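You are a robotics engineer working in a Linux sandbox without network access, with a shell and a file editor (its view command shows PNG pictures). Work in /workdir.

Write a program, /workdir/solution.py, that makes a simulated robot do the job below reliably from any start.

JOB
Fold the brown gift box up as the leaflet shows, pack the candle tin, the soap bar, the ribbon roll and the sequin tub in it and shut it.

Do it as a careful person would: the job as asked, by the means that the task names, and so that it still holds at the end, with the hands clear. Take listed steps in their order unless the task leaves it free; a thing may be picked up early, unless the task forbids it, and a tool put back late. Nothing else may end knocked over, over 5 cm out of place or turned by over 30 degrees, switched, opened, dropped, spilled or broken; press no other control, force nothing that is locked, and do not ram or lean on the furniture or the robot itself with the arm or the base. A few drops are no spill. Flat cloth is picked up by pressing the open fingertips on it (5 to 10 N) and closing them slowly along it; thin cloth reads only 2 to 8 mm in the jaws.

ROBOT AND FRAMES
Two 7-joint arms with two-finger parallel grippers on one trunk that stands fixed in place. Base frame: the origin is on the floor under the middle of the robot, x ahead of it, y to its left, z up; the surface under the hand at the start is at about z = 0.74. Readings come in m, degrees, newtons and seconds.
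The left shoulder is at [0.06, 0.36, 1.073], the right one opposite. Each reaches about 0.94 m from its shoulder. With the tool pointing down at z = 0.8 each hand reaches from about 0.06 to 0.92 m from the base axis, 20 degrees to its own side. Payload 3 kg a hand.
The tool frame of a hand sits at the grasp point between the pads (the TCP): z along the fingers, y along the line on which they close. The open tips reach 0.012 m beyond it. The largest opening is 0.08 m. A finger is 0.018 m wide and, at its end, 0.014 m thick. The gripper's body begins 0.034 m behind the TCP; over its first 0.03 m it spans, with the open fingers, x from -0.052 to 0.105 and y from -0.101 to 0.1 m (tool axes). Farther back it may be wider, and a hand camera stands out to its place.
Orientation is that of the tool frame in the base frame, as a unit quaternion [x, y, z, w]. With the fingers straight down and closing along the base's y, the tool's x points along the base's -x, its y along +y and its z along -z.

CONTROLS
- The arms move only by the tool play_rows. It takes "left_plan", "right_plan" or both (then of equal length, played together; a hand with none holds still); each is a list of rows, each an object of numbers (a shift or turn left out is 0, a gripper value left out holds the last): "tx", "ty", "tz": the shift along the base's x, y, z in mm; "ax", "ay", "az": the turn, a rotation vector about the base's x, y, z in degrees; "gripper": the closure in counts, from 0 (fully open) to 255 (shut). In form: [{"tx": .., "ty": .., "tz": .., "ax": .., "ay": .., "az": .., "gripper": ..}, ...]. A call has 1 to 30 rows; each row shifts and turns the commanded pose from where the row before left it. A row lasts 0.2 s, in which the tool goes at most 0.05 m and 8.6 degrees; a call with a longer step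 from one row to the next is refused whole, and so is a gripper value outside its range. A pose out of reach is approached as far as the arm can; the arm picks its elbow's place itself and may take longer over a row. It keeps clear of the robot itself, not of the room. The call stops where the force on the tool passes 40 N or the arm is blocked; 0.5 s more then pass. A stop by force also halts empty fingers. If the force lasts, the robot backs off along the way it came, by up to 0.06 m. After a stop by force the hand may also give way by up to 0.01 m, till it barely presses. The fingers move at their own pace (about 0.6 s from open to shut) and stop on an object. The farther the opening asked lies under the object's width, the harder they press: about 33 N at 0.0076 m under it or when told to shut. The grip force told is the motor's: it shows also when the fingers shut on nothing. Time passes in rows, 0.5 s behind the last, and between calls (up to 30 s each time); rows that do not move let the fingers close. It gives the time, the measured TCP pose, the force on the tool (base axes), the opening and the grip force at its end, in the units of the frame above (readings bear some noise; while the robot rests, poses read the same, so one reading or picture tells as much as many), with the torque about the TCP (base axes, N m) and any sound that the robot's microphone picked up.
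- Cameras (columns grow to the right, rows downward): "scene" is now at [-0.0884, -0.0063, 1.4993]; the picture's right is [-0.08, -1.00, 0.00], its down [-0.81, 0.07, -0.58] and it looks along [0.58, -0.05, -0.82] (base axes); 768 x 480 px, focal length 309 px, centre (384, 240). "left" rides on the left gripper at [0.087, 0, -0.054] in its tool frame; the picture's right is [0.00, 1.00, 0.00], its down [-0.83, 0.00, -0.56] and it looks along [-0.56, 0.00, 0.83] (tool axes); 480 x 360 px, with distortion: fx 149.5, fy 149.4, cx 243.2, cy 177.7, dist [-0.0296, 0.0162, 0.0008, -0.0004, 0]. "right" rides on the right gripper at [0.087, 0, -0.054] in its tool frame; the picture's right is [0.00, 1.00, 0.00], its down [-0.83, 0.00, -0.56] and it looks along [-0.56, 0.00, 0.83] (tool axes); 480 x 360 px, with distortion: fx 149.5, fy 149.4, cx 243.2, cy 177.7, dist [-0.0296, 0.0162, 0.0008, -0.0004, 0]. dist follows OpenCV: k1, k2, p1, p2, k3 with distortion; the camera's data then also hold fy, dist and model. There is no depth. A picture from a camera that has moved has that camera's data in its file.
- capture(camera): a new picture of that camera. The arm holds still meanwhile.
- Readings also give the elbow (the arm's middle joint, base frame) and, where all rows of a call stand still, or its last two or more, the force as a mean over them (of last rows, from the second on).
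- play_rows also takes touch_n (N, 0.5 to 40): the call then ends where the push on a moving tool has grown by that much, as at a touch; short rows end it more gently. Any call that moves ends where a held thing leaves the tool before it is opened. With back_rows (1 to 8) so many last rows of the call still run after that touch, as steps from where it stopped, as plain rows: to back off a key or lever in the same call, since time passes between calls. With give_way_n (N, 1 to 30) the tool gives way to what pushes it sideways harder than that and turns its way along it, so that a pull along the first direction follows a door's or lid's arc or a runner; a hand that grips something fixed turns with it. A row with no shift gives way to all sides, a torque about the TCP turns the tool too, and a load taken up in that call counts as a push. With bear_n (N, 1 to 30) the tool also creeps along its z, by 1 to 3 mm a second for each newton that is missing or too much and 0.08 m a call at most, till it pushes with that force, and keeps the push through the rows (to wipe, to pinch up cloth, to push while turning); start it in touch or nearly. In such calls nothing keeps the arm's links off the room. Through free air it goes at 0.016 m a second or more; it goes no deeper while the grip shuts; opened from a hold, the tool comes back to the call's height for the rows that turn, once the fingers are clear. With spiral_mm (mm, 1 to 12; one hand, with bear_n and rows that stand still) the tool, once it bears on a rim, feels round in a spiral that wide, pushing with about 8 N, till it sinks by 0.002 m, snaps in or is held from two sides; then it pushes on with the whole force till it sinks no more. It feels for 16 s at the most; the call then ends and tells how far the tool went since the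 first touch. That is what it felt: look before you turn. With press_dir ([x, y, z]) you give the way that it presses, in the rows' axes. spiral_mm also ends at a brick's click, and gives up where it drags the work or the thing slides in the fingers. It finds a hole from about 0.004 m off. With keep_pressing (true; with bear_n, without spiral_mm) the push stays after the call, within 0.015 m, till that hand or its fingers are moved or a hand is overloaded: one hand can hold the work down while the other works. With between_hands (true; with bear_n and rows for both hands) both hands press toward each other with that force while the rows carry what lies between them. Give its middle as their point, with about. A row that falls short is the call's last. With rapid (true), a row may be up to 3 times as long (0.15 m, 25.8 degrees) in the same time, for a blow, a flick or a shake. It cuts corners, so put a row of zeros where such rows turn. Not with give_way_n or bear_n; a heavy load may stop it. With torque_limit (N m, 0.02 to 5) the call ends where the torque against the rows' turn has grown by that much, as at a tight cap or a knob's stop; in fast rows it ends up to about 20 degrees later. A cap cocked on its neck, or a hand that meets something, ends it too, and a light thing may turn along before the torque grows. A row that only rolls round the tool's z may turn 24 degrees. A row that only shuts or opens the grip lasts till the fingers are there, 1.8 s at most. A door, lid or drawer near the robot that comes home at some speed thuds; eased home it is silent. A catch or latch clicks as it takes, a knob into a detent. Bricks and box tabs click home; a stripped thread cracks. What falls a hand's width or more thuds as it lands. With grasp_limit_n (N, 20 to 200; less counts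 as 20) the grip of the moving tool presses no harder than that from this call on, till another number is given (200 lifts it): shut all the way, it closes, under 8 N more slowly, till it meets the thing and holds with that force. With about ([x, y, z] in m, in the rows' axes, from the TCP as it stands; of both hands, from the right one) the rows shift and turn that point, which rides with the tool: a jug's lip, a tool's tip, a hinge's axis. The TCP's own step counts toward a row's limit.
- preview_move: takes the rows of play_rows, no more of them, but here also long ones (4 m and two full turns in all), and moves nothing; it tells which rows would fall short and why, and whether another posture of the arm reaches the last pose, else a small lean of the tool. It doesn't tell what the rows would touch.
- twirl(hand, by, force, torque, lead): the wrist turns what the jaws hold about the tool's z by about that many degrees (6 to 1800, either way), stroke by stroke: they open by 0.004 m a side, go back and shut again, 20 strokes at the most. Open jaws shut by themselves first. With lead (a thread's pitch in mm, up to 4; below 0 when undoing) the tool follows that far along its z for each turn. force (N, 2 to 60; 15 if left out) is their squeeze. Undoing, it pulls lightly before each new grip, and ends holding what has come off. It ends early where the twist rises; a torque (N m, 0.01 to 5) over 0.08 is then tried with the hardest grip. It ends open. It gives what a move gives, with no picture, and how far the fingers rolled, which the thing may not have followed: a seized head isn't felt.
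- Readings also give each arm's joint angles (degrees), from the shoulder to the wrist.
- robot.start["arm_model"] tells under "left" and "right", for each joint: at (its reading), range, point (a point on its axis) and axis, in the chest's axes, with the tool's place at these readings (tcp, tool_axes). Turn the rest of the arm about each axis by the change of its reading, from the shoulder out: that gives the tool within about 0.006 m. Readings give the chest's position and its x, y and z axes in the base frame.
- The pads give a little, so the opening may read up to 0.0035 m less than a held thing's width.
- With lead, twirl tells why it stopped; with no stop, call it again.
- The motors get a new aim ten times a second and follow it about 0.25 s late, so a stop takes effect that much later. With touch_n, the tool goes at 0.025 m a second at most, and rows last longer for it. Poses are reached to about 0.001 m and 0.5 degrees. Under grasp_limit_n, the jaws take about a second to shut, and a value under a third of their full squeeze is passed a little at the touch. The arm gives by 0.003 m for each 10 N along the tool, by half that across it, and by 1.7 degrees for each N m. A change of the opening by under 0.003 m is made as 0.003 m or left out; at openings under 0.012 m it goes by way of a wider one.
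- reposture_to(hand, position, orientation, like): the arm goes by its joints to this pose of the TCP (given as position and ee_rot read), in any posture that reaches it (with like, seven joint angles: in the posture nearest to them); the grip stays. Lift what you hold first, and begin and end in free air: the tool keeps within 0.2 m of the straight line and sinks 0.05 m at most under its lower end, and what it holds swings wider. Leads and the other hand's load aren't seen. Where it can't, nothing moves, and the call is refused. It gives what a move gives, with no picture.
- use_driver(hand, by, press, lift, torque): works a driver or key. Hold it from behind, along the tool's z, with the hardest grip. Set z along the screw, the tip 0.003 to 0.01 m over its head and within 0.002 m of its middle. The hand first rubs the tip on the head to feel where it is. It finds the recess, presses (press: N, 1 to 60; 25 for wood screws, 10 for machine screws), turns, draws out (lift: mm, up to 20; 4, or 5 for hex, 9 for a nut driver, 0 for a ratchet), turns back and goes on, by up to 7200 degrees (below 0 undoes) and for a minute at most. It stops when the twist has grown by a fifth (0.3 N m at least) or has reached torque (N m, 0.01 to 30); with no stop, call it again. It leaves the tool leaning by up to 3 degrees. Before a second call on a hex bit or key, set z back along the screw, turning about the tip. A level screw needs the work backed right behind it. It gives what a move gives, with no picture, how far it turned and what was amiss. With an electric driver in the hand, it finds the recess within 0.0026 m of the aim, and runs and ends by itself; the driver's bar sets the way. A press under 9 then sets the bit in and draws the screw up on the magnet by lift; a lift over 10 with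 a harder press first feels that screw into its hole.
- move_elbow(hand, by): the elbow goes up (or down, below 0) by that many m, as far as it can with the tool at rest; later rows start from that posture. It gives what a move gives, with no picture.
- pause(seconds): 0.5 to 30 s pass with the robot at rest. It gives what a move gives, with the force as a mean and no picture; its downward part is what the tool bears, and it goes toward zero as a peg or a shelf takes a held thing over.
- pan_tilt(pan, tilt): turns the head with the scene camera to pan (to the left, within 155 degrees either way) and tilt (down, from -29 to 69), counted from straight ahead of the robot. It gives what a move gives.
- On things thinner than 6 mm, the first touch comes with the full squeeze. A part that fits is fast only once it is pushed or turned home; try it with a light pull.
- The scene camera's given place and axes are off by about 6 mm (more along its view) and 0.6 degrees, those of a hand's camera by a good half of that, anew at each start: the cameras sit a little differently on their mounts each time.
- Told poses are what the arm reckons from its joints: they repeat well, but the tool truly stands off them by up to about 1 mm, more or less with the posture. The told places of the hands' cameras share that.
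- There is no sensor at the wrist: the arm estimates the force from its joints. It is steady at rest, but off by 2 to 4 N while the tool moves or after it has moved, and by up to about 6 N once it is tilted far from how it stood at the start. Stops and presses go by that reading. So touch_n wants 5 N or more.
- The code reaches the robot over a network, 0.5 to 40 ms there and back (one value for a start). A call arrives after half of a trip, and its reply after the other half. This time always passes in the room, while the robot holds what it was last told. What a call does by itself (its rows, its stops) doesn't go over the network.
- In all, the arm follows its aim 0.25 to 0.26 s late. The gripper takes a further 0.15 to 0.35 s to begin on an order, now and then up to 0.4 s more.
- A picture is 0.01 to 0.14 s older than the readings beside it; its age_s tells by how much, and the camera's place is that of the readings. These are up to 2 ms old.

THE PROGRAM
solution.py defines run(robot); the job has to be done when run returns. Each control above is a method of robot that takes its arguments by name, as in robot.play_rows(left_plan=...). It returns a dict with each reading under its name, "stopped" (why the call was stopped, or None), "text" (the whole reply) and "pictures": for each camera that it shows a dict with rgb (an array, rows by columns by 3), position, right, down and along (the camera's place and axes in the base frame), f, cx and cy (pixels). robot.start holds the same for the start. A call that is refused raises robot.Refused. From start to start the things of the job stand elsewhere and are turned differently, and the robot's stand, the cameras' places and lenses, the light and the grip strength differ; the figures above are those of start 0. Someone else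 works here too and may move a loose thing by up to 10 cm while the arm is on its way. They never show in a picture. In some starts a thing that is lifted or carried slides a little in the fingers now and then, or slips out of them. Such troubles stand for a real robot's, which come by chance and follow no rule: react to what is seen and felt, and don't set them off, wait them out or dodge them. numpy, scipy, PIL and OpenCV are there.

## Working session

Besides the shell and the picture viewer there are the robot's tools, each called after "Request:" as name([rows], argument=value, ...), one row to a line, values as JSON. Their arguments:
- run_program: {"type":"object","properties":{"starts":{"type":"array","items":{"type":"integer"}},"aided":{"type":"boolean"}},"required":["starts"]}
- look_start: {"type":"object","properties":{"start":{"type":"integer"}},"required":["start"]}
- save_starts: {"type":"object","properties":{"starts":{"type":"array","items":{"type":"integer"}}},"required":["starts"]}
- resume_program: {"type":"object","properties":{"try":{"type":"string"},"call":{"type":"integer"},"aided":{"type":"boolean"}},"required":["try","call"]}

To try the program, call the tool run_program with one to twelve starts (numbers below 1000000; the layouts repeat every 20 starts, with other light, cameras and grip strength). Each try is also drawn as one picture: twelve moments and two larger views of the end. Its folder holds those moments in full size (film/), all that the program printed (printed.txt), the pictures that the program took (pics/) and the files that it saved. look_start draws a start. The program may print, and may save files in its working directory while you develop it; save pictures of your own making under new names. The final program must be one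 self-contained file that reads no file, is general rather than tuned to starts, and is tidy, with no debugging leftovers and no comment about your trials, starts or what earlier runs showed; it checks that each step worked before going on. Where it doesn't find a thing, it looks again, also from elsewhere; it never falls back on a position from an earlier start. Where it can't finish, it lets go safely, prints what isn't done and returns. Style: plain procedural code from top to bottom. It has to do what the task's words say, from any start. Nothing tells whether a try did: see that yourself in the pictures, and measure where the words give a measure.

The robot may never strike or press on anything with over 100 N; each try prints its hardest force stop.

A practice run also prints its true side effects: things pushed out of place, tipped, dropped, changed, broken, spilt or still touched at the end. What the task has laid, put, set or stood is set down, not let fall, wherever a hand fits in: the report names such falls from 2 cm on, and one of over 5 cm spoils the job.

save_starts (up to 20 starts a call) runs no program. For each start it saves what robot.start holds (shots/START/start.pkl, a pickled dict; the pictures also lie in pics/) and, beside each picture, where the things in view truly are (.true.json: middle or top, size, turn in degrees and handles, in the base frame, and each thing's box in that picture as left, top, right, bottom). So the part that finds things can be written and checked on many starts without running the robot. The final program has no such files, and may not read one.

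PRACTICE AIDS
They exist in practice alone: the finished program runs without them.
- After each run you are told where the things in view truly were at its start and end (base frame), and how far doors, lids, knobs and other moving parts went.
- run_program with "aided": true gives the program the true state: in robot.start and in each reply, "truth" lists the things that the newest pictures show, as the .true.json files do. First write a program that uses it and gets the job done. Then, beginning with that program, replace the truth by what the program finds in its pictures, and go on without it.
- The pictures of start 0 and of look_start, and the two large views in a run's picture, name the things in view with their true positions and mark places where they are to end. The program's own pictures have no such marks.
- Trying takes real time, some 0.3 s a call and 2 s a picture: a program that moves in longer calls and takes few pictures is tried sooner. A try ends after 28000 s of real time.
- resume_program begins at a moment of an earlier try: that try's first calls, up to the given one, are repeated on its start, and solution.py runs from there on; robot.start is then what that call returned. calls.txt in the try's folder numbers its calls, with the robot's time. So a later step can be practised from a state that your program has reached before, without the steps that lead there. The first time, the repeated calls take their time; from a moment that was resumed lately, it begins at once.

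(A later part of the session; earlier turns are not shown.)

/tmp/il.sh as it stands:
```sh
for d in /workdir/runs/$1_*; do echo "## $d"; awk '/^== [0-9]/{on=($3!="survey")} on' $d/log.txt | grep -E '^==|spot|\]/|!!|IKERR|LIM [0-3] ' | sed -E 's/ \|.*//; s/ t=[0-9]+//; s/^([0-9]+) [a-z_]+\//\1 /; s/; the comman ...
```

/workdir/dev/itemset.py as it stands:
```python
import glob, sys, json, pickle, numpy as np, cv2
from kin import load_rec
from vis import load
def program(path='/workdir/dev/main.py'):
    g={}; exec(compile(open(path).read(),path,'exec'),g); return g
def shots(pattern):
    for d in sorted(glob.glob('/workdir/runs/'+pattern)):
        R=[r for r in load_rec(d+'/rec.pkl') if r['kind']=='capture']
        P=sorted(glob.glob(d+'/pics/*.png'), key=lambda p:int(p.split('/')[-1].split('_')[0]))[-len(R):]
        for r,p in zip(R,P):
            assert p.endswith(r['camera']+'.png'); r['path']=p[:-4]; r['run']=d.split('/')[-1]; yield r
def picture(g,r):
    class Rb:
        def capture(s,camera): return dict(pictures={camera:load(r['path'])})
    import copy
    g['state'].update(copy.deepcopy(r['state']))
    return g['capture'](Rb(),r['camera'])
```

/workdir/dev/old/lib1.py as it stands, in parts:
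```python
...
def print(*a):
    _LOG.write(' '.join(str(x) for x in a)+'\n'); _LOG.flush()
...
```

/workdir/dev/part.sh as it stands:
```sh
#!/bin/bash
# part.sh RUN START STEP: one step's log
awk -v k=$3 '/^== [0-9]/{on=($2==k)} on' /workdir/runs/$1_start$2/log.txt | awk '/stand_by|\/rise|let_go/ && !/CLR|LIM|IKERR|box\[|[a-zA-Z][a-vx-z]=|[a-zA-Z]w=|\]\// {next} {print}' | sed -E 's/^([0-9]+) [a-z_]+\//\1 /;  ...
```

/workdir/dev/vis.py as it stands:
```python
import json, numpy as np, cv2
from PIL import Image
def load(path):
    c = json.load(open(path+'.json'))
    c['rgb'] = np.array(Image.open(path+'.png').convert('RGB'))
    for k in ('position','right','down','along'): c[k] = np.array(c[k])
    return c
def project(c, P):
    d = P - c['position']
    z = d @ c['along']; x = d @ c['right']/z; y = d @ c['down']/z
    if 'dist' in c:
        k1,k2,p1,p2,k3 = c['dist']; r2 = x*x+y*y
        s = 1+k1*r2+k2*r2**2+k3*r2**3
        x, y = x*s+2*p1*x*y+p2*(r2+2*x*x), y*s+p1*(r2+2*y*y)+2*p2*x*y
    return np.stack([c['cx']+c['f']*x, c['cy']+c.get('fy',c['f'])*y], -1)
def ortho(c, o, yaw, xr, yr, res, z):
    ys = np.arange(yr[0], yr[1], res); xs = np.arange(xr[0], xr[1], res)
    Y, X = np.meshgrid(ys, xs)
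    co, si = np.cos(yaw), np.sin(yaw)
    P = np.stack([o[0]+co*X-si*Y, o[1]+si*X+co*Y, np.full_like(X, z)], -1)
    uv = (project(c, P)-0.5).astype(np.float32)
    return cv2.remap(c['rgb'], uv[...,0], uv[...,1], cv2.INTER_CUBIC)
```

```bash
cd /workdir; cat /tmp/e.py; cat dev/build.py; cat dev/brief.sh; cat /tmp/ev5.py
```

```text
def stand_up(robot, name, lean, side):
    """Practice only: leave the item on edge, then let put_aside's carry deal with it."""
    hand = hand_for(name)
    other = 'left' if hand == 'right' else 'right'
    move(robot, other, over_to(other, above(other, 450 * X + 400 * OUTWARD[other], 275, 0), 200))
    if not grip(robot, hand, name):
        let_go(robot, hand); return False
    place, axes, _ = state['aim'][hand]
    cam = -X * cos(side) + OUTWARD[hand] * sin(side)
    def stop(lean, h, gap):
        s = at((0, 0, 0), cam, gap, leaning(-cam, lean), pose=(0, 0, 0))
        return np.array([place[0], place[1], TABLE + h]), s[1], gap
    rise(robot, hand, 60)
    move(robot, hand, [stop(0, 60, 0), stop(40, 60, 0), stop(lean, 60, 0)])
    move(robot, hand, [stop(lean, 30, 0)], touch_n=8)
    set_jaws(robot, hand, 80)
    rise(robot, hand, 100)
    move(robot, hand, [stop(0, 110, 80)])
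    return True

def shift(robot, name):
    hand = hand_for(name)
    return carry(robot, hand, name, above(hand, free_spot(name), 8, 90, 0), 56)

def flip(robot, name):
    """Practice only: lay an item on edge down the other way round."""
    hand = hand_for(name)
    if grip(robot, hand, name):
        place, axes, _ = state['aim'][hand]
        rise(robot, hand, 50)
        for roll in (90, 0, -80):
            move(robot, hand, [raised(above(hand, place, 30, roll, 0), 50)])
        set_down(robot, hand, (place, state['aim'][hand][1], 0))
        return True

STEPS[1:] = [s for n, lean, side in zip(ITEMS, (74, 80, 70, 70), (90, 90, 100, 90)) for s in [('x', stand_up, n, lean, side), *[('x', flip, n)] * (n[0] in 'c'), ('x', shift, n)]]
"""build.py [until=K] [maxfails=N] [resume=TRY:STEP] [exp=FILE]"""
import sys, pickle, base64, zlib; sys.path.insert(0,'/workdir/dev')
from kin import load_rec
s = ''.join(open(f'/workdir/dev/{n}.py').read() for n in ('main','kin','dbg'))
for a in sys.argv[1:]:
    k, v = a.split('=')
    if k == 'resume':
        t, step = v.split(':'); r = [r for r in load_rec(f'/workdir/runs/{t}/rec.pkl') if r['kind']=='step' and r['k']==int(step)][0]
        s += f"D.update(first={step}, n={r['n']}, saved={base64.b64encode(zlib.compress(pickle.dumps(r['state'])))!r})\n"; print('resume', t, 'call', r['n'])
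    elif k == 'exp': s += open(v).read() + "\nSTEPS[:] = [(s[0], globals()[s[1].__name__], *s[2:]) for s in STEPS]\n"
    else: s += f"D[{k!r}] = {v}\n"
open('/workdir/solution.py','w').write(s)
#!/bin/bash
# brief.sh [run]: what stands out in each try of a run
r=${1:-$(ls /workdir/runs | tail -1 | cut -d_ -f1)}
for d in /workdir/runs/${r}_start*; do python3 - $d <<'P'
import sys,re
d=sys.argv[1]; print('##',d.split('/')[-1]); step=''; shown=''; prev=''; shares=[]
def out(s):
    global shown
    if shown!=step: print(step); shown=step
    print('  ',re.sub(r'^(\d+) [a-z_]+/',r'\1 ',s.strip())[:200])
clr={}
for l in open(d+'/log.txt'):
    if re.match(r'== \d',l): step=l.strip()
    elif l.startswith('== end'): print(l.strip().replace("'",''), 'shares',*shares, 'CLR', {k:v for k,v in clr.items() if v[0]<6})
    elif l.startswith('=='): out(l)
    elif '!!' in l and not re.search('as much as was asked|left the tool|heard: click, click\'',l): out(prev); out(l[:150]); l=''
    elif 'card share' in l: shares.append(l.split()[-1])
    elif l.startswith('  track'):
        m=re.search(r'moved ([\d.]+).*?(?:err \[(.*?)\])?( |$)',l); e=re.search(r'err \[(.*?)\]',l)
        e=[abs(float(v)) for v in e[1].split()] if e else [0,0,0]
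        if (float(m[1])>7 and 'slide' not in step) or 'track2' in l and (max(e[:2])>2 or e[2]>0.7): out(l)
    elif 'spot' in l and 'False' in l: out(l)
    elif re.search(r'LIM [0-2] |IKERR',l): out(l)
    m=re.search(r'CLR (-?\d+) (\S+) (\S+)',l)
    if m: k=step.split()[1]; clr[k]=min(clr.get(k,(99,)),(int(m[1]),m[2],m[3]))
    if not l.startswith('=='): prev=l
P
done
# the survey's two high pictures, on every recorded start
from itemset import *
from multiprocessing import Pool
g=program()
seen={}
for d in sorted(glob.glob('/workdir/runs/07[6-9]_*')+glob.glob('/workdir/runs/0[89]*')):
    try:
        R=list(shots(d.split('/')[-1]))
        if R and 'survey' in R[0]['where'] and len(R)>9: seen[d.split('start')[1]]=R[:10]
    except Exception: pass
def work(k):
    R=seen[k]; st=[r for r in R if r['state']['edge']][0]['state']; T={t['name']:t for r in R[1:3] for t in r['truth']}
    P=[picture(g,dict(r,state=st)) for r in R[1:3]]; out=[]
    for n in g['ITEMS']:
        ok=g['spot_item'](P,n); v=g['state']['items'].get(n)
        out.append('--' if not ok else '??' if n not in T else f"{np.hypot(*(v[:2]-np.array(T[n]['centre'][:2])*1000)):.1f}"+'E'*int(v[4]>35))
    return k+': '+' '.join(out)
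print(' | '.join(Pool(2).map(work,list(seen))))
```

```bash
cd /workdir; cat /tmp/ev3.py; cat dev/itemset.py; python3 dev/build.py maxfails=6
```

```text
from itemset import *
from multiprocessing import Pool
import collections
g=program()
def work(r):
    T={t['name']:t for t in r['truth'] or []}
    p=picture(g,r); eye=g['lens'](p)[0]; out=[]; h=eye[2]-740; view='low' if h<115 else 'mid' if h<220 else 'high'
    for name in g['ITEMS']:
        ok=g['spot_item']([p],name); t=T.get(name); v=g['state']['items'].get(name)
        if not t:
            if ok: out.append((name,'absent',view,'FALSE',0,0,r['path']))
            continue
        c=np.array(t['centre'])*1000; d=(c-eye)@np.c_[p['right'],p['down'],p['along']]
        lie='edge' if 45<t['tilt']<135 else 'flat' if t['tilt']<45 else 'over'
        central=abs(d[0]/d[2])<0.6 and -0.9<d[1]/d[2]<0.2
        e=np.hypot(*(v[:2]-c[:2])) if ok else 0
        res='missed' if not ok else 'FALSE' if e>40 else 'edge' if v[4]>35 else 'flat'
        out.append((name,lie,view+('' if central else '-side'),res,e,v[2]%180 if ok else 0,r['path']))
    return out
S=[r for pat in sys.argv[1:] for r in shots(pat) if r['camera']!='scene' and r['state']['mount'] and any(w in r['where'] for w in ('views','is_under','search_item'))]
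O=sum(Pool(2).map(work,S,4),[]); pickle.dump(O,open('/tmp/O.pkl','wb'))
tab=collections.defaultdict(lambda:collections.defaultdict(list))
for o in O: tab[o[:3]][o[3]].append(o[4])
for k in sorted(tab): print(*k,':',*[f'{a} {len(v)} (err {np.median(v):.1f}/{max(v):.1f})' for a,v in tab[k].items()])
import glob, sys, json, pickle, numpy as np, cv2
from kin import load_rec
from vis import load
def program(path='/workdir/dev/main.py'):
    g={}; exec(compile(open(path).read(),path,'exec'),g); return g
def shots(pattern):
    for d in sorted(glob.glob('/workdir/runs/'+pattern)):
        R=[r for r in load_rec(d+'/rec.pkl') if r['kind']=='capture']
        P=sorted(glob.glob(d+'/pics/*.png'), key=lambda p:int(p.split('/')[-1].split('_')[0]))[-len(R):]
        for r,p in zip(R,P):
            assert p.endswith(r['camera']+'.png'); r['path']=p[:-4]; r['run']=d.split('/')[-1]; yield r
def picture(g,r):
    class Rb:
        def capture(s,camera): return dict(pictures={camera:load(r['path'])})
    import copy
    g['state'].update(copy.deepcopy(r['state']))
    return g['capture'](Rb(),r['camera'])
```

```bash
cd /workdir; cat > /tmp/so.py <<'E'
from itemset import *
g=program()
for pat,key in (('079_start38','019_right'),('083_start100','472_right')):
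    S=list(shots(pat))
    for i,r in enumerate(S):
        if r['path'].endswith(key):
            for q in S[max(i-2,0):i+3]:
                if q['camera']=='scene': continue
                T={t['name']:t for t in q['truth'] or []}
                p=picture(g,q); ok=g['spot_item']([p],'soap bar')
                t=T.get('soap bar')
                print(q['path'][-20:], q['where'][-3:], np.round(g['lens'](p)[0]), ok, np.round(g['state']['items']['soap bar'],1), t and (np.round(np.array(t['centre'])*1000,1), t.get('turn'), t['tilt']))
E
dev/py /tmp/so.py
```

```text
tart38/pics/016_left ure [ 416.  301. 1083.] False [ 737.6 -355.3   68.7] (array([ 738., -354.,  752.]), None, 0)
art38/pics/017_right ure [ 411. -302. 1086.] True [ 737.4 -355.    65.1   44.    24. ] (array([ 738., -354.,  752.]), None, 0)
art38/pics/019_right ure [ 707. -437.  886.] True [ 752.4 -357.    68.5   44.    24. ] (array([ 773., -359.,  752.]), None, 0)
art38/pics/021_right ure [ 721. -440.  886.] True [ 833.  -368.9   67.5   44.    24. ] (array([ 834., -368.,  752.]), None, 0)
art38/pics/024_right ure [ 801. -450.  887.] True [ 833.9 -368.2   67.6   44.    24. ] (array([ 834., -368.,  752.]), None, 0)
art100/pics/469_left ure [356. 370. 961.] False [ 512.7 -528.8   88.1] (array([ 513., -528.,  752.]), None, 0)
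rt100/pics/470_right ure [ 369. -274.  940.] False [ 512.7 -528.8   88.1] (array([ 513., -528.,  752.]), None, 0)
rt100/pics/472_right ure [ 508. -621.  883.] True [ 493.9 -517.7   89.    44.    24. ] (array([ 485., -512.,  752.]), None, 0)
rt100/pics/474_right ure [ 491. -609.  883.] True [ 430.1 -482.5   91.5   44.    24. ] (array([ 430., -481.,  752.]), None, 0)
rt100/pics/476_right ure [ 431. -574.  884.] True [ 430.  -481.7   91.4   44.    24. ] (array([ 430., -481.,  752.]), None, 0)
```

Request:
run_program(starts=[107,109,38,100,102,110], aided=true)

```text
start 107: the program ran to its end; ended at 1087 s after 612 calls; force stops 0; side effects: none; picture: runs/098_start107/film.png
truly, at the start (base frame, m): brown gift box middle [0.684, -0.043, 0.741], turned -18.0 degrees; candle tin middle [0.676, -0.326, 0.753], turned 0.0 degrees; brown gift box inside top [0.685, -0.041, 0.743], turned -18.0 degrees; soap bar middle [0.706, -0.418, 0.752], turned -162.0 degrees; ribbon roll middle [0.678, 0.436, 0.75], turned 160.0 degrees; sequin tub middle [0.639, 0.35, 0.752], turned 156.0 degrees; brown gift box left lid wing middle [0.648, 0.215, 0.741], turned to 0.0 degrees (shut 90.0, open 0.0); brown gift box lid middle [0.754, 0.178, 0.741], turned to 0.0 degrees (shut 90.0, open 0.0); brown gift box left back ear middle [0.602, 0.106, 0.741], turned to 0.0 degrees (shut 90.0, open 0.0); brown gift box inner wall middle [0.631, -0.212, 0.741], turned to -0.0 degrees (shut 90.0, open 0.0); brown gift box lid flap middle [0.787, 0.281, 0.741], turned to 0.0 degrees (shut 90.0, open 0.0); brown gift box wall top middle [0.64, -0.184, 0.741], turned to -0.0 degrees (shut 90.0, open 0.0); brown gift box back wall middle [0.72, 0.07, 0.741],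 turned to -0.0 degrees (shut 90.0, open 0.0); brown gift box left front ear middle [0.532, -0.118, 0.741], turned to -0.0 degrees (shut 90.0, open 0.0); brown gift box front wall middle [0.649, -0.156, 0.741], turned to -0.0 degrees (shut 90.0, open 0.0); brown gift box right lid wing middle [0.863, 0.147, 0.741], turned to 0.0 degrees (shut 90.0, open 0.0)
truly, at the end (base frame, m): brown gift box wall top middle [0.636, -0.157, 0.795], turned to 87.6 degrees (shut 90.0, open 0.0); brown gift box front wall middle [0.636, -0.16, 0.768], turned to 89.5 degrees (shut 90.0, open 0.0); brown gift box inner wall middle [0.636, -0.153, 0.769], turned to 91.6 degrees (shut 90.0, open 0.0); brown gift box lid flap middle [0.636, -0.148, 0.769], turned to 86.4 degrees (shut 90.0, open 0.0); brown gift box lid middle [0.634, -0.061, 0.793], turned to 93.4 degrees (shut 90.0, open 0.0); brown gift box left side middle [0.538, -0.07, 0.768], turned to 90.8 degrees (shut 90.0, open 0.0); brown gift box right side middle [0.731, -0.067, 0.768], turned to 90.1 degrees (shut 90.0, open 0.0); brown gift box back wall middle [0.633, 0.024, 0.768], turned to 87.7 degrees (shut 90.0, open 0.0); gift box leaflet middle [1.02, 0.026, 0.873], turned -93.0 degrees
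truly, parts that move: brown gift box left lid wing turns from 90 (shut) to 0 (open) degrees: 0 at the start, 0 to 155.8 on the way, 89.3 at the end; brown gift box lid turns from 90 (shut) to 0 (open) degrees: 0 at the start, -1.5 to 93.4 on the way, 93.4 at the end; brown gift box left back ear turns from 90 (shut) to 0 (open) degrees: 0 at the start, -68 to 158.7 on the way, 89.5 at the end; brown gift box inner wall turns from 90 (shut) to 0 (open) degrees: -0 at the start, -0 to 109.3 on the way, 91.6 at the end; brown gift box lid flap turns from 90 (shut) to 0 (open) degrees: 0 at the start, 0 to 133.9 on the way, 86.4 at the end; brown gift box wall top turns from 90 (shut) to 0 (open) degrees: -0 at the start, -0 to 97.6 on the way, 87.6 at the end; brown gift box back wall turns from 90 (shut) to 0 (open) degrees: -0 at the start, -0.3 to 90.5 on the way, 87.7 at the end; brown gift box left front ear turns from 90 (shut) to 0 (open) degrees: -0 at the start, -68.1 to 157.7 on the way, 89.6 at the end
The box is folded, packed and shut.

start 109: the program ran to its end; ended at 1034 s after 550 calls; force stops 1, the hardest at 40 N; side effects: none; picture: runs/098_start109/film.png
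truly, at the start (base frame, m): brown gift box middle [0.554, -0.063, 0.741], turned 167.0 degrees; candle tin middle [0.618, -0.514, 0.753], turned -13.0 degrees; brown gift box inside top [0.554, -0.065, 0.743], turned 167.0 degrees; soap bar middle [0.401, -0.49, 0.752], turned 167.0 degrees; ribbon roll middle [0.372, 0.219, 0.75], turned 139.0 degrees; sequin tub middle [0.421, 0.382, 0.752], turned -159.0 degrees; brown gift box lid flap middle [0.481, -0.395, 0.741], turned to 0.0 degrees (shut 90.0, open 0.0); brown gift box lid middle [0.504, -0.289, 0.741], turned to 0.0 degrees (shut 90.0, open 0.0); brown gift box right lid wing middle [0.393, -0.268, 0.741], turned to 0.0 degrees (shut 90.0, open 0.0); brown gift box inner wall middle [0.593, 0.11, 0.741], turned to -0.0 degrees (shut 90.0, open 0.0); brown gift box left lid wing middle [0.613, -0.317, 0.741], turned to 0.0 degrees (shut 90.0, open 0.0); brown gift box wall top middle [0.587, 0.081, 0.741], turned to -0.0 degrees (shut 90.0, open 0.0); brown gift box front wall middle [0.58, 0.052, 0.741], turned to -0.0 degrees (shut 90.0, open 0.0); brown gift box right front ear middle [0.46, 0.078, 0.741], turned to -0.0 degrees (shut 90.0, open 0.0); brown gift box back wall middle [0.529, -0.179, 0.741], turned to -0.0 degrees (shut 90.0, open 0.0); brown gift box left front ear middle [0.7, 0.025, 0.741], turned to -0.0 degrees (shut 90.0, open 0.0)
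truly, at the end (base frame, m): brown gift box middle [0.398, 0.01, 0.741], turned 180.0 degrees; brown gift box wall top middle [0.398, 0.099, 0.795], turned to 88.7 degrees (shut 90.0, open 0.0); brown gift box front wall middle [0.398, 0.102, 0.768], turned to 89.5 degrees (shut 90.0, open 0.0); brown gift box inner wall middle [0.398, 0.095, 0.769], turned to 90.5 degrees (shut 90.0, open 0.0); brown gift box lid flap middle [0.398, 0.09, 0.77], turned to 86.6 degrees (shut 90.0, open 0.0); brown gift box lid middle [0.398, 0.003, 0.793], turned to 93.2 degrees (shut 90.0, open 0.0); brown gift box left side middle [0.494, 0.01, 0.768], turned to 90.0 degrees (shut 90.0, open 0.0); brown gift box right lid wing middle [0.306, 0.007, 0.772], turned to 90.7 degrees (shut 90.0, open 0.0); brown gift box right side middle [0.302, 0.011, 0.768], turned to 91.0 degrees (shut 90.0, open 0.0); brown gift box back wall middle [0.397, -0.082, 0.768], turned to 87.7 degrees (shut 90.0, open 0.0)
truly, parts that move: brown gift box lid flap turns from 90 (shut) to 0 (open) degrees: 0 at the start, 0 to 136 on the way, 86.6 at the end; brown gift box lid turns from 90 (shut) to 0 (open) degrees: 0 at the start, -1.3 to 93.2 on the way, 93.2 at the end; brown gift box right lid wing turns from 90 (shut) to 0 (open) degrees: 0 at the start, 0 to 158.1 on the way, 90.7 at the end; brown gift box inner wall turns from 90 (shut) to 0 (open) degrees: -0 at the start, -0 to 109.4 on the way, 90.5 at the end; brown gift box left lid wing turns from 90 (shut) to 0 (open) degrees: 0 at the start, 0 to 161.3 on the way, 88.5 at the end; brown gift box wall top turns from 90 (shut) to 0 (open) degrees: -0 at the start, -0 to 97.3 on the way, 88.7 at the end; brown gift box front wall turns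 from 90 (shut) to 0 (open) degrees: -0 at the start, -0 to 89.9 on the way, 89.5 at the end; brown gift box right front ear turns from 90 (shut) to 0 (open) degrees: -0 at the start, -69 to 156.5 on the way, 89.6 at the end
The box is folded, packed and shut.

start 38: the program ran to its end; ended at 1037 s after 560 calls; force stops 0; side effects: none; picture: runs/098_start38/film.png
truly, at the start (base frame, m): brown gift box middle [0.538, -0.035, 0.741], turned 20.0 degrees; candle tin middle [0.772, -0.462, 0.753], turned 0.0 degrees; brown gift box inside top [0.537, -0.034, 0.743], turned 20.0 degrees; soap bar middle [0.738, -0.354, 0.752], turned 68.0 degrees; ribbon roll middle [0.465, 0.41, 0.75], turned -40.0 degrees; sequin tub middle [0.57, 0.419, 0.752], turned 123.0 degrees; brown gift box inner wall middle [0.598, -0.202, 0.741], turned to -0.0 degrees (shut 90.0, open 0.0); brown gift box wall top middle [0.588, -0.175, 0.741], turned to -0.0 degrees (shut 90.0, open 0.0); brown gift box right lid wing middle [0.564, 0.224, 0.741], turned to 0.0 degrees (shut 90.0, open 0.0); brown gift box right back ear middle [0.614, 0.117, 0.741], turned to 0.0 degrees (shut 90.0, open 0.0); brown gift box lid middle [0.46, 0.182, 0.741], turned to -0.0 degrees (shut 90.0, open 0.0); brown gift box front wall middle [0.578, -0.146, 0.741], turned to -0.0 degrees (shut 90.0, open 0.0); brown gift box back wall middle [0.498, 0.076, 0.741], turned to -0.0 degrees (shut 90.0, open 0.0); brown gift box left front ear middle [0.462, -0.187, 0.741], turned to -0.0 degrees (shut 90.0, open 0.0); brown gift box lid flap middle [0.423, 0.284, 0.741], turned to 0.0 degrees (shut 90.0, open 0.0); brown gift box right front ear middle [0.693, -0.104, 0.741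], turned to -0.0 degrees (shut 90.0, open 0.0)
truly, at the end (base frame, m): brown gift box middle [0.493, -0.037, 0.741], turned 1.0 degrees; brown gift box wall top middle [0.495, -0.125, 0.795], turned to 87.5 degrees (shut 90.0, open 0.0); brown gift box front wall middle [0.495, -0.129, 0.768], turned to 89.5 degrees (shut 90.0, open 0.0); brown gift box inner wall middle [0.495, -0.122, 0.769], turned to 91.7 degrees (shut 90.0, open 0.0); brown gift box lid flap middle [0.495, -0.117, 0.769], turned to 86.3 degrees (shut 90.0, open 0.0); brown gift box lid middle [0.493, -0.03, 0.793], turned to 93.5 degrees (shut 90.0, open 0.0); brown gift box right side middle [0.589, -0.035, 0.768], turned to 90.5 degrees (shut 90.0, open 0.0); brown gift box left lid wing middle [0.401, -0.035, 0.772], turned to 90.5 degrees (shut 90.0, open 0.0); brown gift box left side middle [0.397, -0.039, 0.768], turned to 90.1 degrees (shut 90.0, open 0.0); brown gift box back wall middle [0.491, 0.056, 0.768], turned to 87.7 degrees (shut 90.0, open 0.0); gift box leaflet middle [0.894, -0.013, 0.873], turned -95.0 degrees
truly, parts that move: brown gift box inner wall turns from 90 (shut) to 0 (open) degrees: -0 at the start, -0 to 109.4 on the way, 91.7 at the end; brown gift box wall top turns from 90 (shut) to 0 (open) degrees: -0 at the start, -0 to 97.3 on the way, 87.5 at the end; brown gift box right lid wing turns from 90 (shut) to 0 (open) degrees: 0 at the start, 0 to 158.1 on the way, 88.8 at the end; brown gift box right back ear turns from 90 (shut) to 0 (open) degrees: 0 at the start, -68.3 to 159.9 on the way, 89.5 at the end; brown gift box lid turns from 90 (shut) to 0 (open) degrees: -0 at the start, -1.3 to 93.5 on the way, 93.5 at the end; brown gift box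 front wall turns from 90 (shut) to 0 (open) degrees: -0 at the start, -0 to 89.9 on the way, 89.5 at the end; brown gift box back wall turns from 90 (shut) to 0 (open) degrees: -0 at the start, -0.5 to 90.5 on the way, 87.7 at the end; brown gift box left front ear turns from 90 (shut) to 0 (open) degrees: -0 at the start, -69.5 to 157 on the way, 89.6 at the end
The box is folded, packed and shut.

start 100: the program ran to its end; ended at 1002 s after 540 calls; force stops 1, the hardest at 40 N; side effects: none; picture: runs/098_start100/film.png
truly, at the start (base frame, m): brown gift box middle [0.424, -0.176, 0.741], turned 0.0 degrees; candle tin middle [0.391, -0.443, 0.753], turned -52.0 degrees; brown gift box inside top [0.424, -0.175, 0.743], turned 0.0 degrees; soap bar middle [0.513, -0.528, 0.752], turned -93.0 degrees; ribbon roll middle [0.441, 0.303, 0.75], turned -176.0 degrees; sequin tub middle [0.361, 0.258, 0.752], turned 78.0 degrees; brown gift box lid middle [0.425, 0.055, 0.741], turned to 0.0 degrees (shut 90.0, open 0.0); brown gift box right lid wing middle [0.538, 0.058, 0.741], turned to 0.0 degrees (shut 90.0, open 0.0); brown gift box lid flap middle [0.426, 0.164, 0.741], turned to 0.0 degrees (shut 90.0, open 0.0); brown gift box back wall middle [0.425, -0.058, 0.741], turned to -0.0 degrees (shut 90.0, open 0.0); brown gift box right back ear middle [0.548, -0.059, 0.741], turned to 0.0 degrees (shut 90.0, open 0.0); brown gift box left lid wing middle [0.312, 0.059, 0.741], turned to 0.0 degrees (shut 90.0, open 0.0); brown gift box inner wall middle [0.423, -0.354, 0.741], turned to -0.0 degrees (shut 90.0, open 0.0); brown gift box wall top middle [0.423, -0.324, 0.741], turned to -0.0 degrees (shut 90.0, open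 0.0); brown gift box front wall middle [0.423, -0.294, 0.741], turned to -0.0 degrees (shut 90.0, open 0.0); brown gift box left front ear middle [0.3, -0.293, 0.741], turned to -0.0 degrees (shut 90.0, open 0.0)
truly, at the end (base frame, m): brown gift box middle [0.354, -0.012, 0.741], turned 0.0 degrees; brown gift box wall top middle [0.354, -0.101, 0.795], turned to 87.4 degrees (shut 90.0, open 0.0); brown gift box front wall middle [0.354, -0.104, 0.768], turned to 89.5 degrees (shut 90.0, open 0.0); brown gift box inner wall middle [0.354, -0.097, 0.769], turned to 91.8 degrees (shut 90.0, open 0.0); brown gift box lid flap middle [0.354, -0.092, 0.77], turned to 86.8 degrees (shut 90.0, open 0.0); brown gift box lid middle [0.354, -0.005, 0.794], turned to 93.0 degrees (shut 90.0, open 0.0); brown gift box left lid wing middle [0.262, -0.008, 0.773], turned to 90.5 degrees (shut 90.0, open 0.0); brown gift box right side middle [0.45, -0.012, 0.768], turned to 89.9 degrees (shut 90.0, open 0.0); brown gift box left side middle [0.258, -0.012, 0.768], turned to 90.2 degrees (shut 90.0, open 0.0); brown gift box back wall middle [0.354, 0.081, 0.768], turned to 87.6 degrees (shut 90.0, open 0.0); gift box leaflet middle [0.727, -0.123, 0.873], turned -94.0 degrees
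truly, parts that move: brown gift box lid turns from 90 (shut) to 0 (open) degrees: 0 at the start, -1.4 to 93 on the way, 93 at the end; brown gift box right lid wing turns from 90 (shut) to 0 (open) degrees: 0 at the start, 0 to 159.3 on the way, 88.8 at the end; brown gift box lid flap turns from 90 (shut) to 0 (open) degrees: 0 at the start, 0 to 137.1 on the way, 86.8 at the end; brown gift box back wall turns from 90 (shut) to 0 (open) degrees: -0 at the start, -0.3 to 90.5 on the way, 87.6 at the end; brown gift box right back ear turns from 90 (shut) to 0 (open) degrees: 0 at the start, -70.4 to 158.3 on the way, 89.5 at the end; brown gift box left lid wing turns from 90 (shut) to 0 (open) degrees: 0 at the start, 0 to 158.2 on the way, 90.5 at the end; brown gift box inner wall turns from 90 (shut) to 0 (open) degrees: -0 at the start, -0 to 108.9 on the way, 91.8 at the end; brown gift box wall top turns from 90 (shut) to 0 (open) degrees: -0 at the start, -0 to 97 on the way, 87.4 at the end
The box is folded, packed and shut.

start 102: the program ran to its end; ended at 1035 s after 561 calls; force stops 0; side effects: none; picture: runs/098_start102/film.png
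truly, at the start (base frame, m): brown gift box middle [0.493, 0.062, 0.741], turned 149.0 degrees; candle tin middle [0.646, -0.44, 0.753], turned 39.0 degrees; brown gift box inside top [0.493, 0.06, 0.743], turned 149.0 degrees; soap bar middle [0.425, -0.457, 0.752], turned -109.0 degrees; ribbon roll middle [0.559, 0.32, 0.75], turned -39.0 degrees; sequin tub middle [0.451, 0.365, 0.752], turned 15.0 degrees; brown gift box inner wall middle [0.586, 0.213, 0.741], turned to -0.0 degrees (shut 90.0, open 0.0); brown gift box wall top middle [0.57, 0.188, 0.741], turned to -0.0 degrees (shut 90.0, open 0.0); brown gift box left back ear middle [0.538, -0.103, 0.741], turned to 0.0 degrees (shut 90.0, open 0.0); brown gift box front wall middle [0.555, 0.163, 0.741], turned to -0.0 degrees (shut 90.0, open 0.0); brown gift box left lid wing middle [0.468, -0.198, 0.741], turned to 0.0 degrees (shut 90.0, open 0.0); brown gift box right front ear middle [0.449, 0.226, 0.741], turned to 0.0 degrees (shut 90.0, open 0.0); brown gift box left front ear middle [0.66, 0.098, 0.741], turned to -0.0 degrees (shut 90.0, open 0.0); brown gift box left side middle [0.599, -0.002, 0.741], turned to -0.0 degrees (shut 90.0, open 0.0); brown gift box back wall middle [0.432, -0.04, 0.741], turned to -0.0 degrees (shut 90.0, open 0.0); brown gift box lid middle [0.373, -0.136, 0.741], turned to 0.0 degrees (shut 90.0, open 0.0)
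truly, at the end (base frame, m): brown gift box wall top middle [0.443, 0.107, 0.795], turned to 87.3 degrees (shut 90.0, open 0.0); brown gift box front wall middle [0.443, 0.111, 0.768], turned to 89.5 degrees (shut 90.0, open 0.0); brown gift box inner wall middle [0.443, 0.104, 0.769], turned to 91.9 degrees (shut 90.0, open 0.0); brown gift box lid flap middle [0.443, 0.099, 0.77], turned to 86.7 degrees (shut 90.0, open 0.0); brown gift box lid middle [0.442, 0.012, 0.793], turned to 93.0 degrees (shut 90.0, open 0.0); brown gift box left side middle [0.539, 0.018, 0.768], turned to 90.0 degrees (shut 90.0, open 0.0); brown gift box right lid wing middle [0.35, 0.016, 0.773], turned to 90.0 degrees (shut 90.0, open 0.0); brown gift box right side middle [0.346, 0.019, 0.768], turned to 90.5 degrees (shut 90.0, open 0.0); brown gift box back wall middle [0.442, -0.074, 0.768], turned to 87.6 degrees (shut 90.0, open 0.0)
truly, parts that move: brown gift box inner wall turns from 90 (shut) to 0 (open) degrees: -0 at the start, -0 to 108.9 on the way, 91.9 at the end; brown gift box wall top turns from 90 (shut) to 0 (open) degrees: -0 at the start, -0 to 97.3 on the way, 87.3 at the end; brown gift box left back ear turns from 90 (shut) to 0 (open) degrees: 0 at the start, -67.9 to 159.7 on the way, 89.5 at the end; brown gift box front wall turns from 90 (shut) to 0 (open) degrees: -0 at the start, -0 to 90.3 on the way, 89.5 at the end; brown gift box left lid wing turns from 90 (shut) to 0 (open) degrees: 0 at the start, 0 to 159.4 on the way, 88.8 at the end; brown gift box right front ear turns from 90 (shut) to 0 (open) degrees: 0 at the start, -68.4 to 156.6 on the way, 89.6 at the end; brown gift box left front ear turns from 90 (shut) to 0 (open) degrees: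 -0 at the start, -68 to 156.5 on the way, 89.6 at the end; brown gift box left side turns from 90 (shut) to 0 (open) degrees: -0 at the start, -0 to 157.8 on the way, 90 at the end
The box is folded, packed and shut.

start 110: the program ran to its end; ended at 1073 s after 569 calls; force stops 0; side effects: none; picture: runs/098_start110/film.png
truly, at the start (base frame, m): brown gift box middle [0.498, -0.01, 0.741], turned -150.0 degrees; candle tin middle [0.531, -0.422, 0.753], turned -120.0 degrees; brown gift box inside top [0.499, -0.011, 0.743], turned -150.0 degrees; soap bar middle [0.773, -0.256, 0.752], turned -167.0 degrees; ribbon roll middle [0.511, 0.392, 0.75], turned 64.0 degrees; sequin tub middle [0.388, 0.271, 0.752], turned 15.0 degrees; brown gift box lid middle [0.613, -0.21, 0.741], turned to 0.0 degrees (shut 90.0, open 0.0); brown gift box right lid wing middle [0.517, -0.269, 0.741], turned to 0.0 degrees (shut 90.0, open 0.0); brown gift box back wall middle [0.557, -0.112, 0.741], turned to -0.0 degrees (shut 90.0, open 0.0); brown gift box right back ear middle [0.45, -0.173, 0.741], turned to 0.0 degrees (shut 90.0, open 0.0); brown gift box lid flap middle [0.667, -0.305, 0.741], turned to 0.0 degrees (shut 90.0, open 0.0); brown gift box left lid wing middle [0.713, -0.158, 0.741], turned to 0.0 degrees (shut 90.0, open 0.0); brown gift box left back ear middle [0.663, -0.051, 0.741], turned to 0.0 degrees (shut 90.0, open 0.0); brown gift box left front ear middle [0.547, 0.153, 0.741], turned to -0.0 degrees (shut 90.0, open 0.0); gift box leaflet middle [0.845, 0.13, 0.873], turned -86.0 degrees; brown gift box right side middle [0.391, -0.071, 0.741], turned to 0.0 degrees (shut 90.0, open 0.0)
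truly, at the end (base frame, m): brown gift box wall top middle [0.444, 0.108, 0.795], turned to 89.0 degrees (shut 90.0, open 0.0); brown gift box front wall middle [0.444, 0.111, 0.768], turned to 89.5 degrees (shut 90.0, open 0.0); brown gift box inner wall middle [0.444, 0.104, 0.769], turned to 90.2 degrees (shut 90.0, open 0.0); brown gift box lid flap middle [0.444, 0.1, 0.77], turned to 86.5 degrees (shut 90.0, open 0.0); brown gift box lid middle [0.444, 0.012, 0.793], turned to 93.3 degrees (shut 90.0, open 0.0); brown gift box left side middle [0.541, 0.02, 0.768], turned to 89.9 degrees (shut 90.0, open 0.0); brown gift box right side middle [0.348, 0.019, 0.768], turned to 91.0 degrees (shut 90.0, open 0.0); brown gift box back wall middle [0.444, -0.073, 0.768], turned to 87.7 degrees (shut 90.0, open 0.0); gift box leaflet middle [0.845, 0.13, 0.873], turned -86.0 degrees
truly, parts that move: brown gift box lid turns from 90 (shut) to 0 (open) degrees: 0 at the start, -1.3 to 93.3 on the way, 93.3 at the end; brown gift box right lid wing turns from 90 (shut) to 0 (open) degrees: 0 at the start, 0 to 158.6 on the way, 91.8 at the end; brown gift box back wall turns from 90 (shut) to 0 (open) degrees: -0 at the start, -0.2 to 90.5 on the way, 87.7 at the end; brown gift box right back ear turns from 90 (shut) to 0 (open) degrees: 0 at the start, -71 to 159.1 on the way, 89.5 at the end; brown gift box lid flap turns from 90 (shut) to 0 (open) degrees: 0 at the start, 0 to 136.2 on the way, 86.5 at the end; brown gift box left lid wing turns from 90 (shut) to 0 (open) degrees: 0 at the start, 0 to 160.8 on the way, 88.5 at the end; brown gift box left back ear turns from 90 (shut) to 0 (open) degrees: 0 at the start, -68.1 to 158 on the way, 89.6 at the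 end; brown gift box left front ear turns from 90 (shut) to 0 (open) degrees: -0 at the start, -68.2 to 156.9 on the way, 89.6 at the end
The box is folded, packed and shut.
```

```bash
cd /workdir; cp dev/main.py dev/old/v098.py; dev/brief.sh 098 | cut -c1-260; bash /tmp/il.sh 098 | head -80 | cut -c1-200
```

```text
## 098_start100
== 8 fold_front_ears
   168 set_jaws t=336 r [-96.8 -56.8 49.3] F[0.1 -0.3 0.4] w=2.6 (hold F[-1.9 -0.7 9.0]) Ls=90 | r[46 12 7 161 -13 8 -24]
   !! ['stopped in row 1 (left hand): the force on the tool passed its limit at 40 N (the readings are from after the stop); the commanded pose is now
== end {top: 87.4, fw: 89.5, in: 91.8, flap: 86.8, Rfe: 89.6, Lfe: 89.6, lid: 93.0, Rw: 88.8, Lw: 90.5, Rs: 89.9, Ls: 90.2, bw: 87.6} shares 1.00 0.00 0.00 CLR {}
## 098_start102
== end {top: 87.3, fw: 89.5, in: 91.9, flap: 86.7, Lfe: 89.6, Rfe: 89.6, lid: 93.0, Lw: 88.8, Ls: 90.0, Rw: 90.0, Rs: 90.5, bw: 87.6} shares 0.94 0.00 0.00 CLR {'13': (-1, '6.4', '5.7')}
## 098_start107
== 6 fold_side 1
   == FAILED
== end {top: 87.6, fw: 89.5, in: 91.6, flap: 86.4, Rfe: 89.6, Lfe: 89.6, lid: 93.4, Rw: 88.6, Lw: 89.3, Ls: 90.8, Rs: 90.1, bw: 87.7} shares 1.00 0.00 0.00 CLR {}
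## 098_start109
== 9 roll_front_wall
   233 press t=462 l [32.0 -88.8 29.3] F[-0.1 -1.9 -1.0] w=13.2 (hold F[-3.0 2.5 9.1]) | l[45 24 -7 142 11 15 28]
   !! ['stopped in row 2 (right hand): the force on the tool passed its limit at 40 N (the readings are from after the stop); the commanded pose is now
== end {top: 88.7, fw: 89.5, in: 90.5, flap: 86.6, Lfe: 89.6, Rfe: 89.6, lid: 93.2, Lw: 88.5, Ls: 90.0, Rw: 90.7, Rs: 91.0, bw: 87.7} shares 1.00 0.00 0.00 CLR {'13': (2, '6.4', '5.7')}
## 098_start110
== end {top: 89.0, fw: 89.5, in: 90.2, flap: 86.5, Lfe: 89.6, Rfe: 89.6, lid: 93.3, Lw: 88.5, Ls: 89.9, Rw: 91.8, Rs: 91.0, bw: 87.7} shares 1.00 0.00 0.00 CLR {'13': (4, '6.4', '5.7')}
## 098_start38
== 0 survey
   spot candle tin False
== 19 shut_lid
   track2 moved 8.1 pose [493.1 -36.6 0.9] err [0.2 0.2 -0.2] flap=86 in=92 lid=94 top=88
== end {top: 87.5, fw: 89.5, in: 91.7, flap: 86.3, Rfe: 89.6, Lfe: 89.6, lid: 93.5, Rw: 88.8, Rs: 90.5, Lw: 90.5, Ls: 90.1, bw: 87.7} shares 1.00 0.00 0.00 CLR {}
## /workdir/runs/098_start100
== 1 put_aside candle tin
== 2 put_aside soap bar
== 3 put_aside ribbon roll
  ribb True [442.0 303.1 179.0 44.0 20.0] err [1.0 0.1]
14 grip l [14.7 479.4 40.2] F[-0.6 0.7 0.3] w=62.0 ribb[11.4 416.6 10.0]/0
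  ribb True [438.3 248.6 201.2 44.0 20.0] err [0.3 8.6]
16 grip l [11.1 424.9 142.0] F[-0.3 1.5 0.7] w=80.0 ribb[11.4 413.6 10.0]/0
  ribb True [438.0 238.1 132.2 44.0 20.0] err [0.0 0.1]
  ribb True [438.1 237.1 44.4 44.0 20.0] err [0.1 -0.9]
22 carry l [11.3 704.4 55.5] F[-0.2 0.9 -0.2] w=40.7 ribb[11.6 703.6 45.0]/0
23 set_down l [11.4 704.4 34.2] F[-1.7 1.1 0.8] w=40.7 ribb[11.6 703.6 23.0]/0
24 set_down l [11.4 704.6 20.6] F[-0.0 0.7 1.6] w=40.7 ribb[11.6 703.6 10.0]/0
  ribb True [440.2 527.9 88.9 44.0 20.0] err [0.2 -0.1]
== 4 put_aside sequin tub
  sequ True [361.5 258.2 43.3 44.0 25.0] err [0.5 0.2]
  sequ True [361.4 258.9 89.0 44.0 25.0] err [0.4 0.9]
35 carry l [-88.4 722.2 56.3] F[0.4 0.3 -0.1] w=42.6 sequ[-88.6 721.9 49.0]/0
36 set_down l [-88.5 721.1 34.4] F[-0.3 0.2 0.3] w=42.6 sequ[-88.5 720.9 27.0]/0
37 set_down l [-88.8 721.4 20.4] F[-0.7 0.9 -0.1] w=42.6 sequ[-88.5 720.9 13.0]/0
  sequ True [340.0 545.9 58.5 44.0 25.0] err [0.0 -0.1]
== 5 slide_box
== 6 fold_side 1
== 7 fold_side -1
== 8 fold_front_ears
  !! ['stopped in row 1 (left hand):  passed its limit at 40 N 
== 9 roll_front_wall
  !! ['stopped in row 10 (right hand): the held thing left the tool
  !! ['heard: click, click']
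== 10 fold_back_ears
== 11 raise_back_wall
== 12 fold_near_wing
== 13 fold_far_wing
== 14 fold_flap
== 15 pack candle tin
  cand True [391.4 -442.6 89.2 54.0 26.0] err [0.4 0.4]
  cand True [391.5 -441.6 90.0 54.0 26.0] err [0.5 1.4]
409 carry r [33.4 -29.9 91.7] F[-0.2 -0.7 -0.4] w=53.3 cand[34.0 -30.1 84.0]/0
410 set_down r [33.4 -29.5 36.8] F[-1.4 0.9 0.7] w=53.3 cand[34.0 -30.1 29.0]/0
411 set_down r [33.8 -29.9 23.6] F[-2.1 0.1 -0.2] w=53.3 cand[34.0 -31.1 16.0]/0
  cand True [389.0 -36.9 178.8 54.0 26.0] err [-0.0 3.1]
== 16 pack soap bar
  soap True [512.8 -528.2 87.4 44.0 24.0] err [-0.2 -0.2 0.4]
  soap True [512.6 -528.3 87.5 44.0 24.0] err [-0.4 -0.3 0.5]
436 carry r [-39.4 -29.3 92.2] F[-1.9 0.1 -2.1] w=43.8 soap[-39.0 -27.9 84.0]/0
437 set_down r [-38.7 -29.9 37.0] F[-1.9 0.8 -1.4] w=43.8 soap[-38.0 -28.9 28.0]/0
438 set_down r [-38.6 -29.2 23.6] F[-2.1 -0.2 1.9] w=43.8 soap[-38.0 -27.9 15.0]/0
  soap True [316.3 -35.0 90.2 44.0 24.0] err [-0.7 3.0 0.2]
== 17 pack ribbon roll
  ribb True [440.3 528.2 178.7 44.0 20.0] err [0.3 0.2]
  ribb True [440.0 527.6 89.9 44.0 20.0] err [-0.0 -0.4]
463 carry l [34.0 37.8 91.2] F[-1.2 0.6 -0.4] w=40.8 ribb[34.0 37.1 82.0]/0
464 set_down l [33.9 37.7 36.3] F[-2.0 -0.7 -0.4] w=40.8 ribb[34.0 37.1 27.0]/0
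465 set_down l [33.9 38.5 22.9] F[-1.4 -0.4 -0.7] w=40.8 ribb[34.0 38.1 13.0]/0
  ribb True [389.1 25.6 74.2 44.0 20.0] err [0.1 -3.4]
== 18 pack sequin tub
  sequ True [340.2 545.6 134.4 44.0 25.0] err [0.2 -0.4]
  sequ True [340.1 546.6 178.1 44.0 25.0] err [0.1 0.6]
490 carry l [-37.8 37.5 92.7] F[-1.6 0.2 -0.6] w=42.6 sequ[-37.8 37.9 85.0]/0
491 set_down l [-37.6 38.2 36.6] F[-1.4 0.1 -0.7] w=42.6 sequ[-37.8 38.9 29.0]/0
492 set_down l [-37.4 37.8 23.4] F[-1.2 -0.4 0.1] w=42.6 sequ[-37.8 38.9 16.0]/0
  sequ True [317.7 25.5 119.8 44.0 25.0] err [0.7 -4.5]
== 19 shut_lid
522 shut_lid l [-0.4 67.2 66.4] F[-1.9 0.2 1.7] w=79.7 lid=71 box[-0.8 -2.8 0.1] cand[34.2 -33.9 16.0]/0 soap[-37.8 -31.9 15.0]/0 
== end {'top': 87.4, 'fw': 89.5, 'in': 91.8, 'flap': 86.8, 'Rfe': 89.6, 'Lfe': 89.6, 'lid': 93.0, 'Rw': 88.8, 'Lw': 90.5, 'Rs': 89
## /workdir/runs/098_start102
== 1 put_aside candle tin
  cand True [646.7 -439.0 88.8 54.0 26.0] err [0.7 1.0]
  cand True [646.8 -438.8 179.7 54.0 26.0] err [0.8 1.2]
18 carry r [432.9 414.5 56.6] F[-0.3 -1.0 -0.8] w=52.8 cand[432.7 414.5 49.0]/0
19 set_down r [432.1 415.3 33.7] F[0.8 0.2 -0.4] w=52.8 cand[431.8 415.0 26.0]/0
20 set_down r [432.7 414.8 20.8] F[2.3 -0.4 0.9] w=52.8 cand[432.7 414.5 13.0]/0
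  cand True [647.6 -516.3 89.3 54.0 26.0] err [0.6 0.7]
== 2 put_aside soap bar
  soap True [425.5 -456.7 71.4 44.0 24.0] err [0.5 0.3 0.4]
  soap True [425.2 -456.9 251.3 44.0 24.0] err [0.2 0.1 0.3]
31 carry r [240.5 533.1 56.5] F[-0.2 -1.1 -0.7] w=43.6 soap[239.7 532.2 47.0]/0
32 set_down r [240.4 531.9 34.8] F[1.3 1.3 1.1] w=43.6 soap[240.1 530.8 25.0]/0
33 set_down r [240.5 532.7 21.2] F[0.0 0.0 -0.7] w=43.6 soap[239.2 531.3 12.0]/0
  soap True [421.8 -516.5 89.8 44.0 24.0] err [-0.2 -0.5 -0.2]
```

```bash
cd /workdir; dev/part.sh 098 107 6 | cut -c1-220 | head -70; for s in 107 109 38 110 102; do echo "## $s"; grep -E "left the tool|thud|/(8|9|1[0-9])[0-9]( |$)" runs/098_start$s/log.txt | cut -c1-160 | head -8; done
```

```text
== 6 fold_side 1
  track2 moved 0.3 pose [638.6 -61.0 -1.1] err [-0.8 0.4 -0.2]
93 hold l [-24.4 69.3 23.7] F[-0.1 1.3 1.4] w=79.9
94 hold l [-24.9 69.7 15.1] F[1.2 -1.0 16.5] w=79.9
95 hold_box l [-24.9 69.7 15.0] F[1.2 -1.8 23.0] w=79.9
  track1 moved 0.5 pose [638.7 -61.5 -1.1] err [-0.8 0.0 -0.1]
97 lift_edge r [170.3 -69.9 18.7] F[-1.0 -0.0 0.5] w=0.0
98 lift_edge r [170.4 -70.2 12.1] F[-4.8 0.0 6.4] w=0.0
99 lift_edge r [161.5 -70.7 12.5] F[6.0 -0.6 0.3] w=0.0
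100 lift_edge r [158.3 -72.2 12.9] F[9.2 -3.1 -0.2] w=0.0 (hold F[-3.4 0.8 25.1]) box[-1.9 -0.4 -0.7]
101 lift_edge r [156.4 -73.3 13.9] F[13.5 -3.7 0.8] w=0.0 Rs=2
102 lift_edge r [149.7 -74.0 34.8] F[9.7 -3.8 -0.6] w=0.0 Rs=25 box[-4.3 -0.2 -1.5]
103 lift_edge r [160.1 -69.4 15.0] F[-1.0 0.3 1.8] w=0.0 Rs=7
104 lift_edge r [160.6 -69.8 12.3] F[-1.9 1.2 4.3] w=0.0
105 lift_edge r [160.4 -69.8 12.3] F[-0.8 1.3 3.0] w=0.0
106 lift_edge r [154.9 -70.1 12.7] F[4.3 1.9 1.2] w=0.0
107 lift_edge r [152.0 -70.9 14.5] F[11.6 0.1 3.1] w=0.0 Rs=9 CLR 24 6.3 5.7
108 lift_edge r [150.4 -71.9 15.0] F[13.2 -0.8 3.0] w=0.0
109 lift_edge r [121.8 -70.2 57.0] F[1.0 0.2 -2.3] w=0.0 Rs=69
110 crease r [65.6 -69.4 34.0] F[-1.9 -0.3 17.0] w=0.0 Rbe=-30 Rfe=-30 Rs=148 CLR 9 8.18 8.25
111 crease r [65.5 -69.3 33.4] F[-2.2 -0.2 15.7] w=0.0 Rbe=-36 Rfe=-36 Rs=149 CLR 12 8.18 8.25
112 crease r [119.2 -70.6 79.4] F[-2.1 0.9 -0.4] w=0.0 Rbe=-15 Rfe=-15 Rs=86 CLR 20 8.18 8.25
113 pinch r [94.9 -69.4 49.5] F[-2.0 0.8 1.3] w=55.8
114 set_jaws r [93.3 -68.3 50.4] F[-7.7 1.5 4.3] w=2.6 CLR 25 8.18 8.25
115 set_jaws r [92.6 -68.1 50.2] F[-2.5 0.9 0.6] w=39.6 CLR 22 8.18 8.25
  track2 moved 7.0 pose [634.5 -60.7 -2.6] err [-0.5 0.5 0.1] Rfe=-15 Rs=86
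== FAILED
== 6 fold_side 1
  track2 moved 0.4 pose [634.2 -60.6 -2.6] err [-0.7 0.7 0.1] Rfe=-15 Rs=86
135 hold r [0.1 31.6 21.6] F[-1.8 -0.1 1.6] w=0.0
136 hold r [-0.5 31.5 14.5] F[-2.1 -0.6 6.8] w=0.0
137 hold l [1.1 300.6 23.7] F[0.2 0.0 1.2] w=0.0
138 hold l [-0.1 300.7 15.0] F[-2.0 0.1 8.0] w=0.0
139 slide_box l [-2.1 300.1 15.1] F[3.9 2.5 6.0] w=0.0 r [0.2 31.6 14.5] F[-4.2 0.9 7.4] w=0.0 box[0.4 -0.5 -0.0]
  track2 moved 0.5 pose [636.9 -61.4 -1.4] err [-0.3 0.7 -0.1] Rfe=-15 Rs=86
147 hold l [-24.3 69.4 23.1] F[-0.4 0.6 0.9] w=79.9
148 hold l [-24.4 70.3 15.1] F[2.4 -0.2 16.2] w=79.9
149 hold_box l [-24.4 70.3 15.0] F[2.5 -1.0 22.6] w=79.9
  track1 moved 1.4 pose [637.2 -62.4 -1.6] err [0.1 -0.8 -0.4] Rbe=-15 Rfe=-15 Rs=86
151 pinch r [96.6 -70.0 50.2] F[-2.8 -0.3 0.7] w=55.4
152 set_jaws r [96.7 -70.2 50.7] F[-1.5 1.3 1.7] w=2.3 Rs=90
153 set_jaws r [96.3 -70.3 49.9] F[-2.6 1.2 0.8] w=39.3 Rs=86 CLR 24 8.18 8.25
155 crease r [147.8 -70.7 53.6] F[-1.5 1.1 0.2] w=0.0
156 crease r [71.4 -70.8 30.7] F[-1.7 -0.3 12.2] w=0.0 Rbe=-58 Rfe=-58 Rs=155 CLR 12 8.18 8.25
157 crease r [71.1 -71.0 29.7] F[-1.8 -0.3 11.2] w=0.0 Rbe=-63 Rfe=-63 CLR 12 8.18 8.25
158 crease r [119.8 -71.1 79.1] F[-1.1 -0.0 0.4] w=0.0 Rbe=-31 Rfe=-32 Rs=92 CLR 20 8.18 8.25
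159 pinch r [96.8 -70.1 49.8] F[-2.5 0.5 1.6] w=55.4 CLR 25 8.18 8.25
160 set_jaws r [96.4 -70.5 50.5] F[-4.3 0.8 2.6] w=2.3 Rs=90
161 set_jaws r [96.2 -70.4 49.9] F[-3.2 0.3 1.8] w=39.3 CLR 24 8.18 8.25
  track2 moved 1.4 pose [635.9 -60.4 -1.4] err [-0.4 0.8 0.1] Rfe=-32
## 107
## 109
## 38
## 110
  !! ['stopped in row 10 (left hand): the held thing left the tool; the commanded pose is now the measured one']
## 102
  !! ['stopped in row 4 (left hand): the held thing left the tool; the commanded pose is now the measured one']
```

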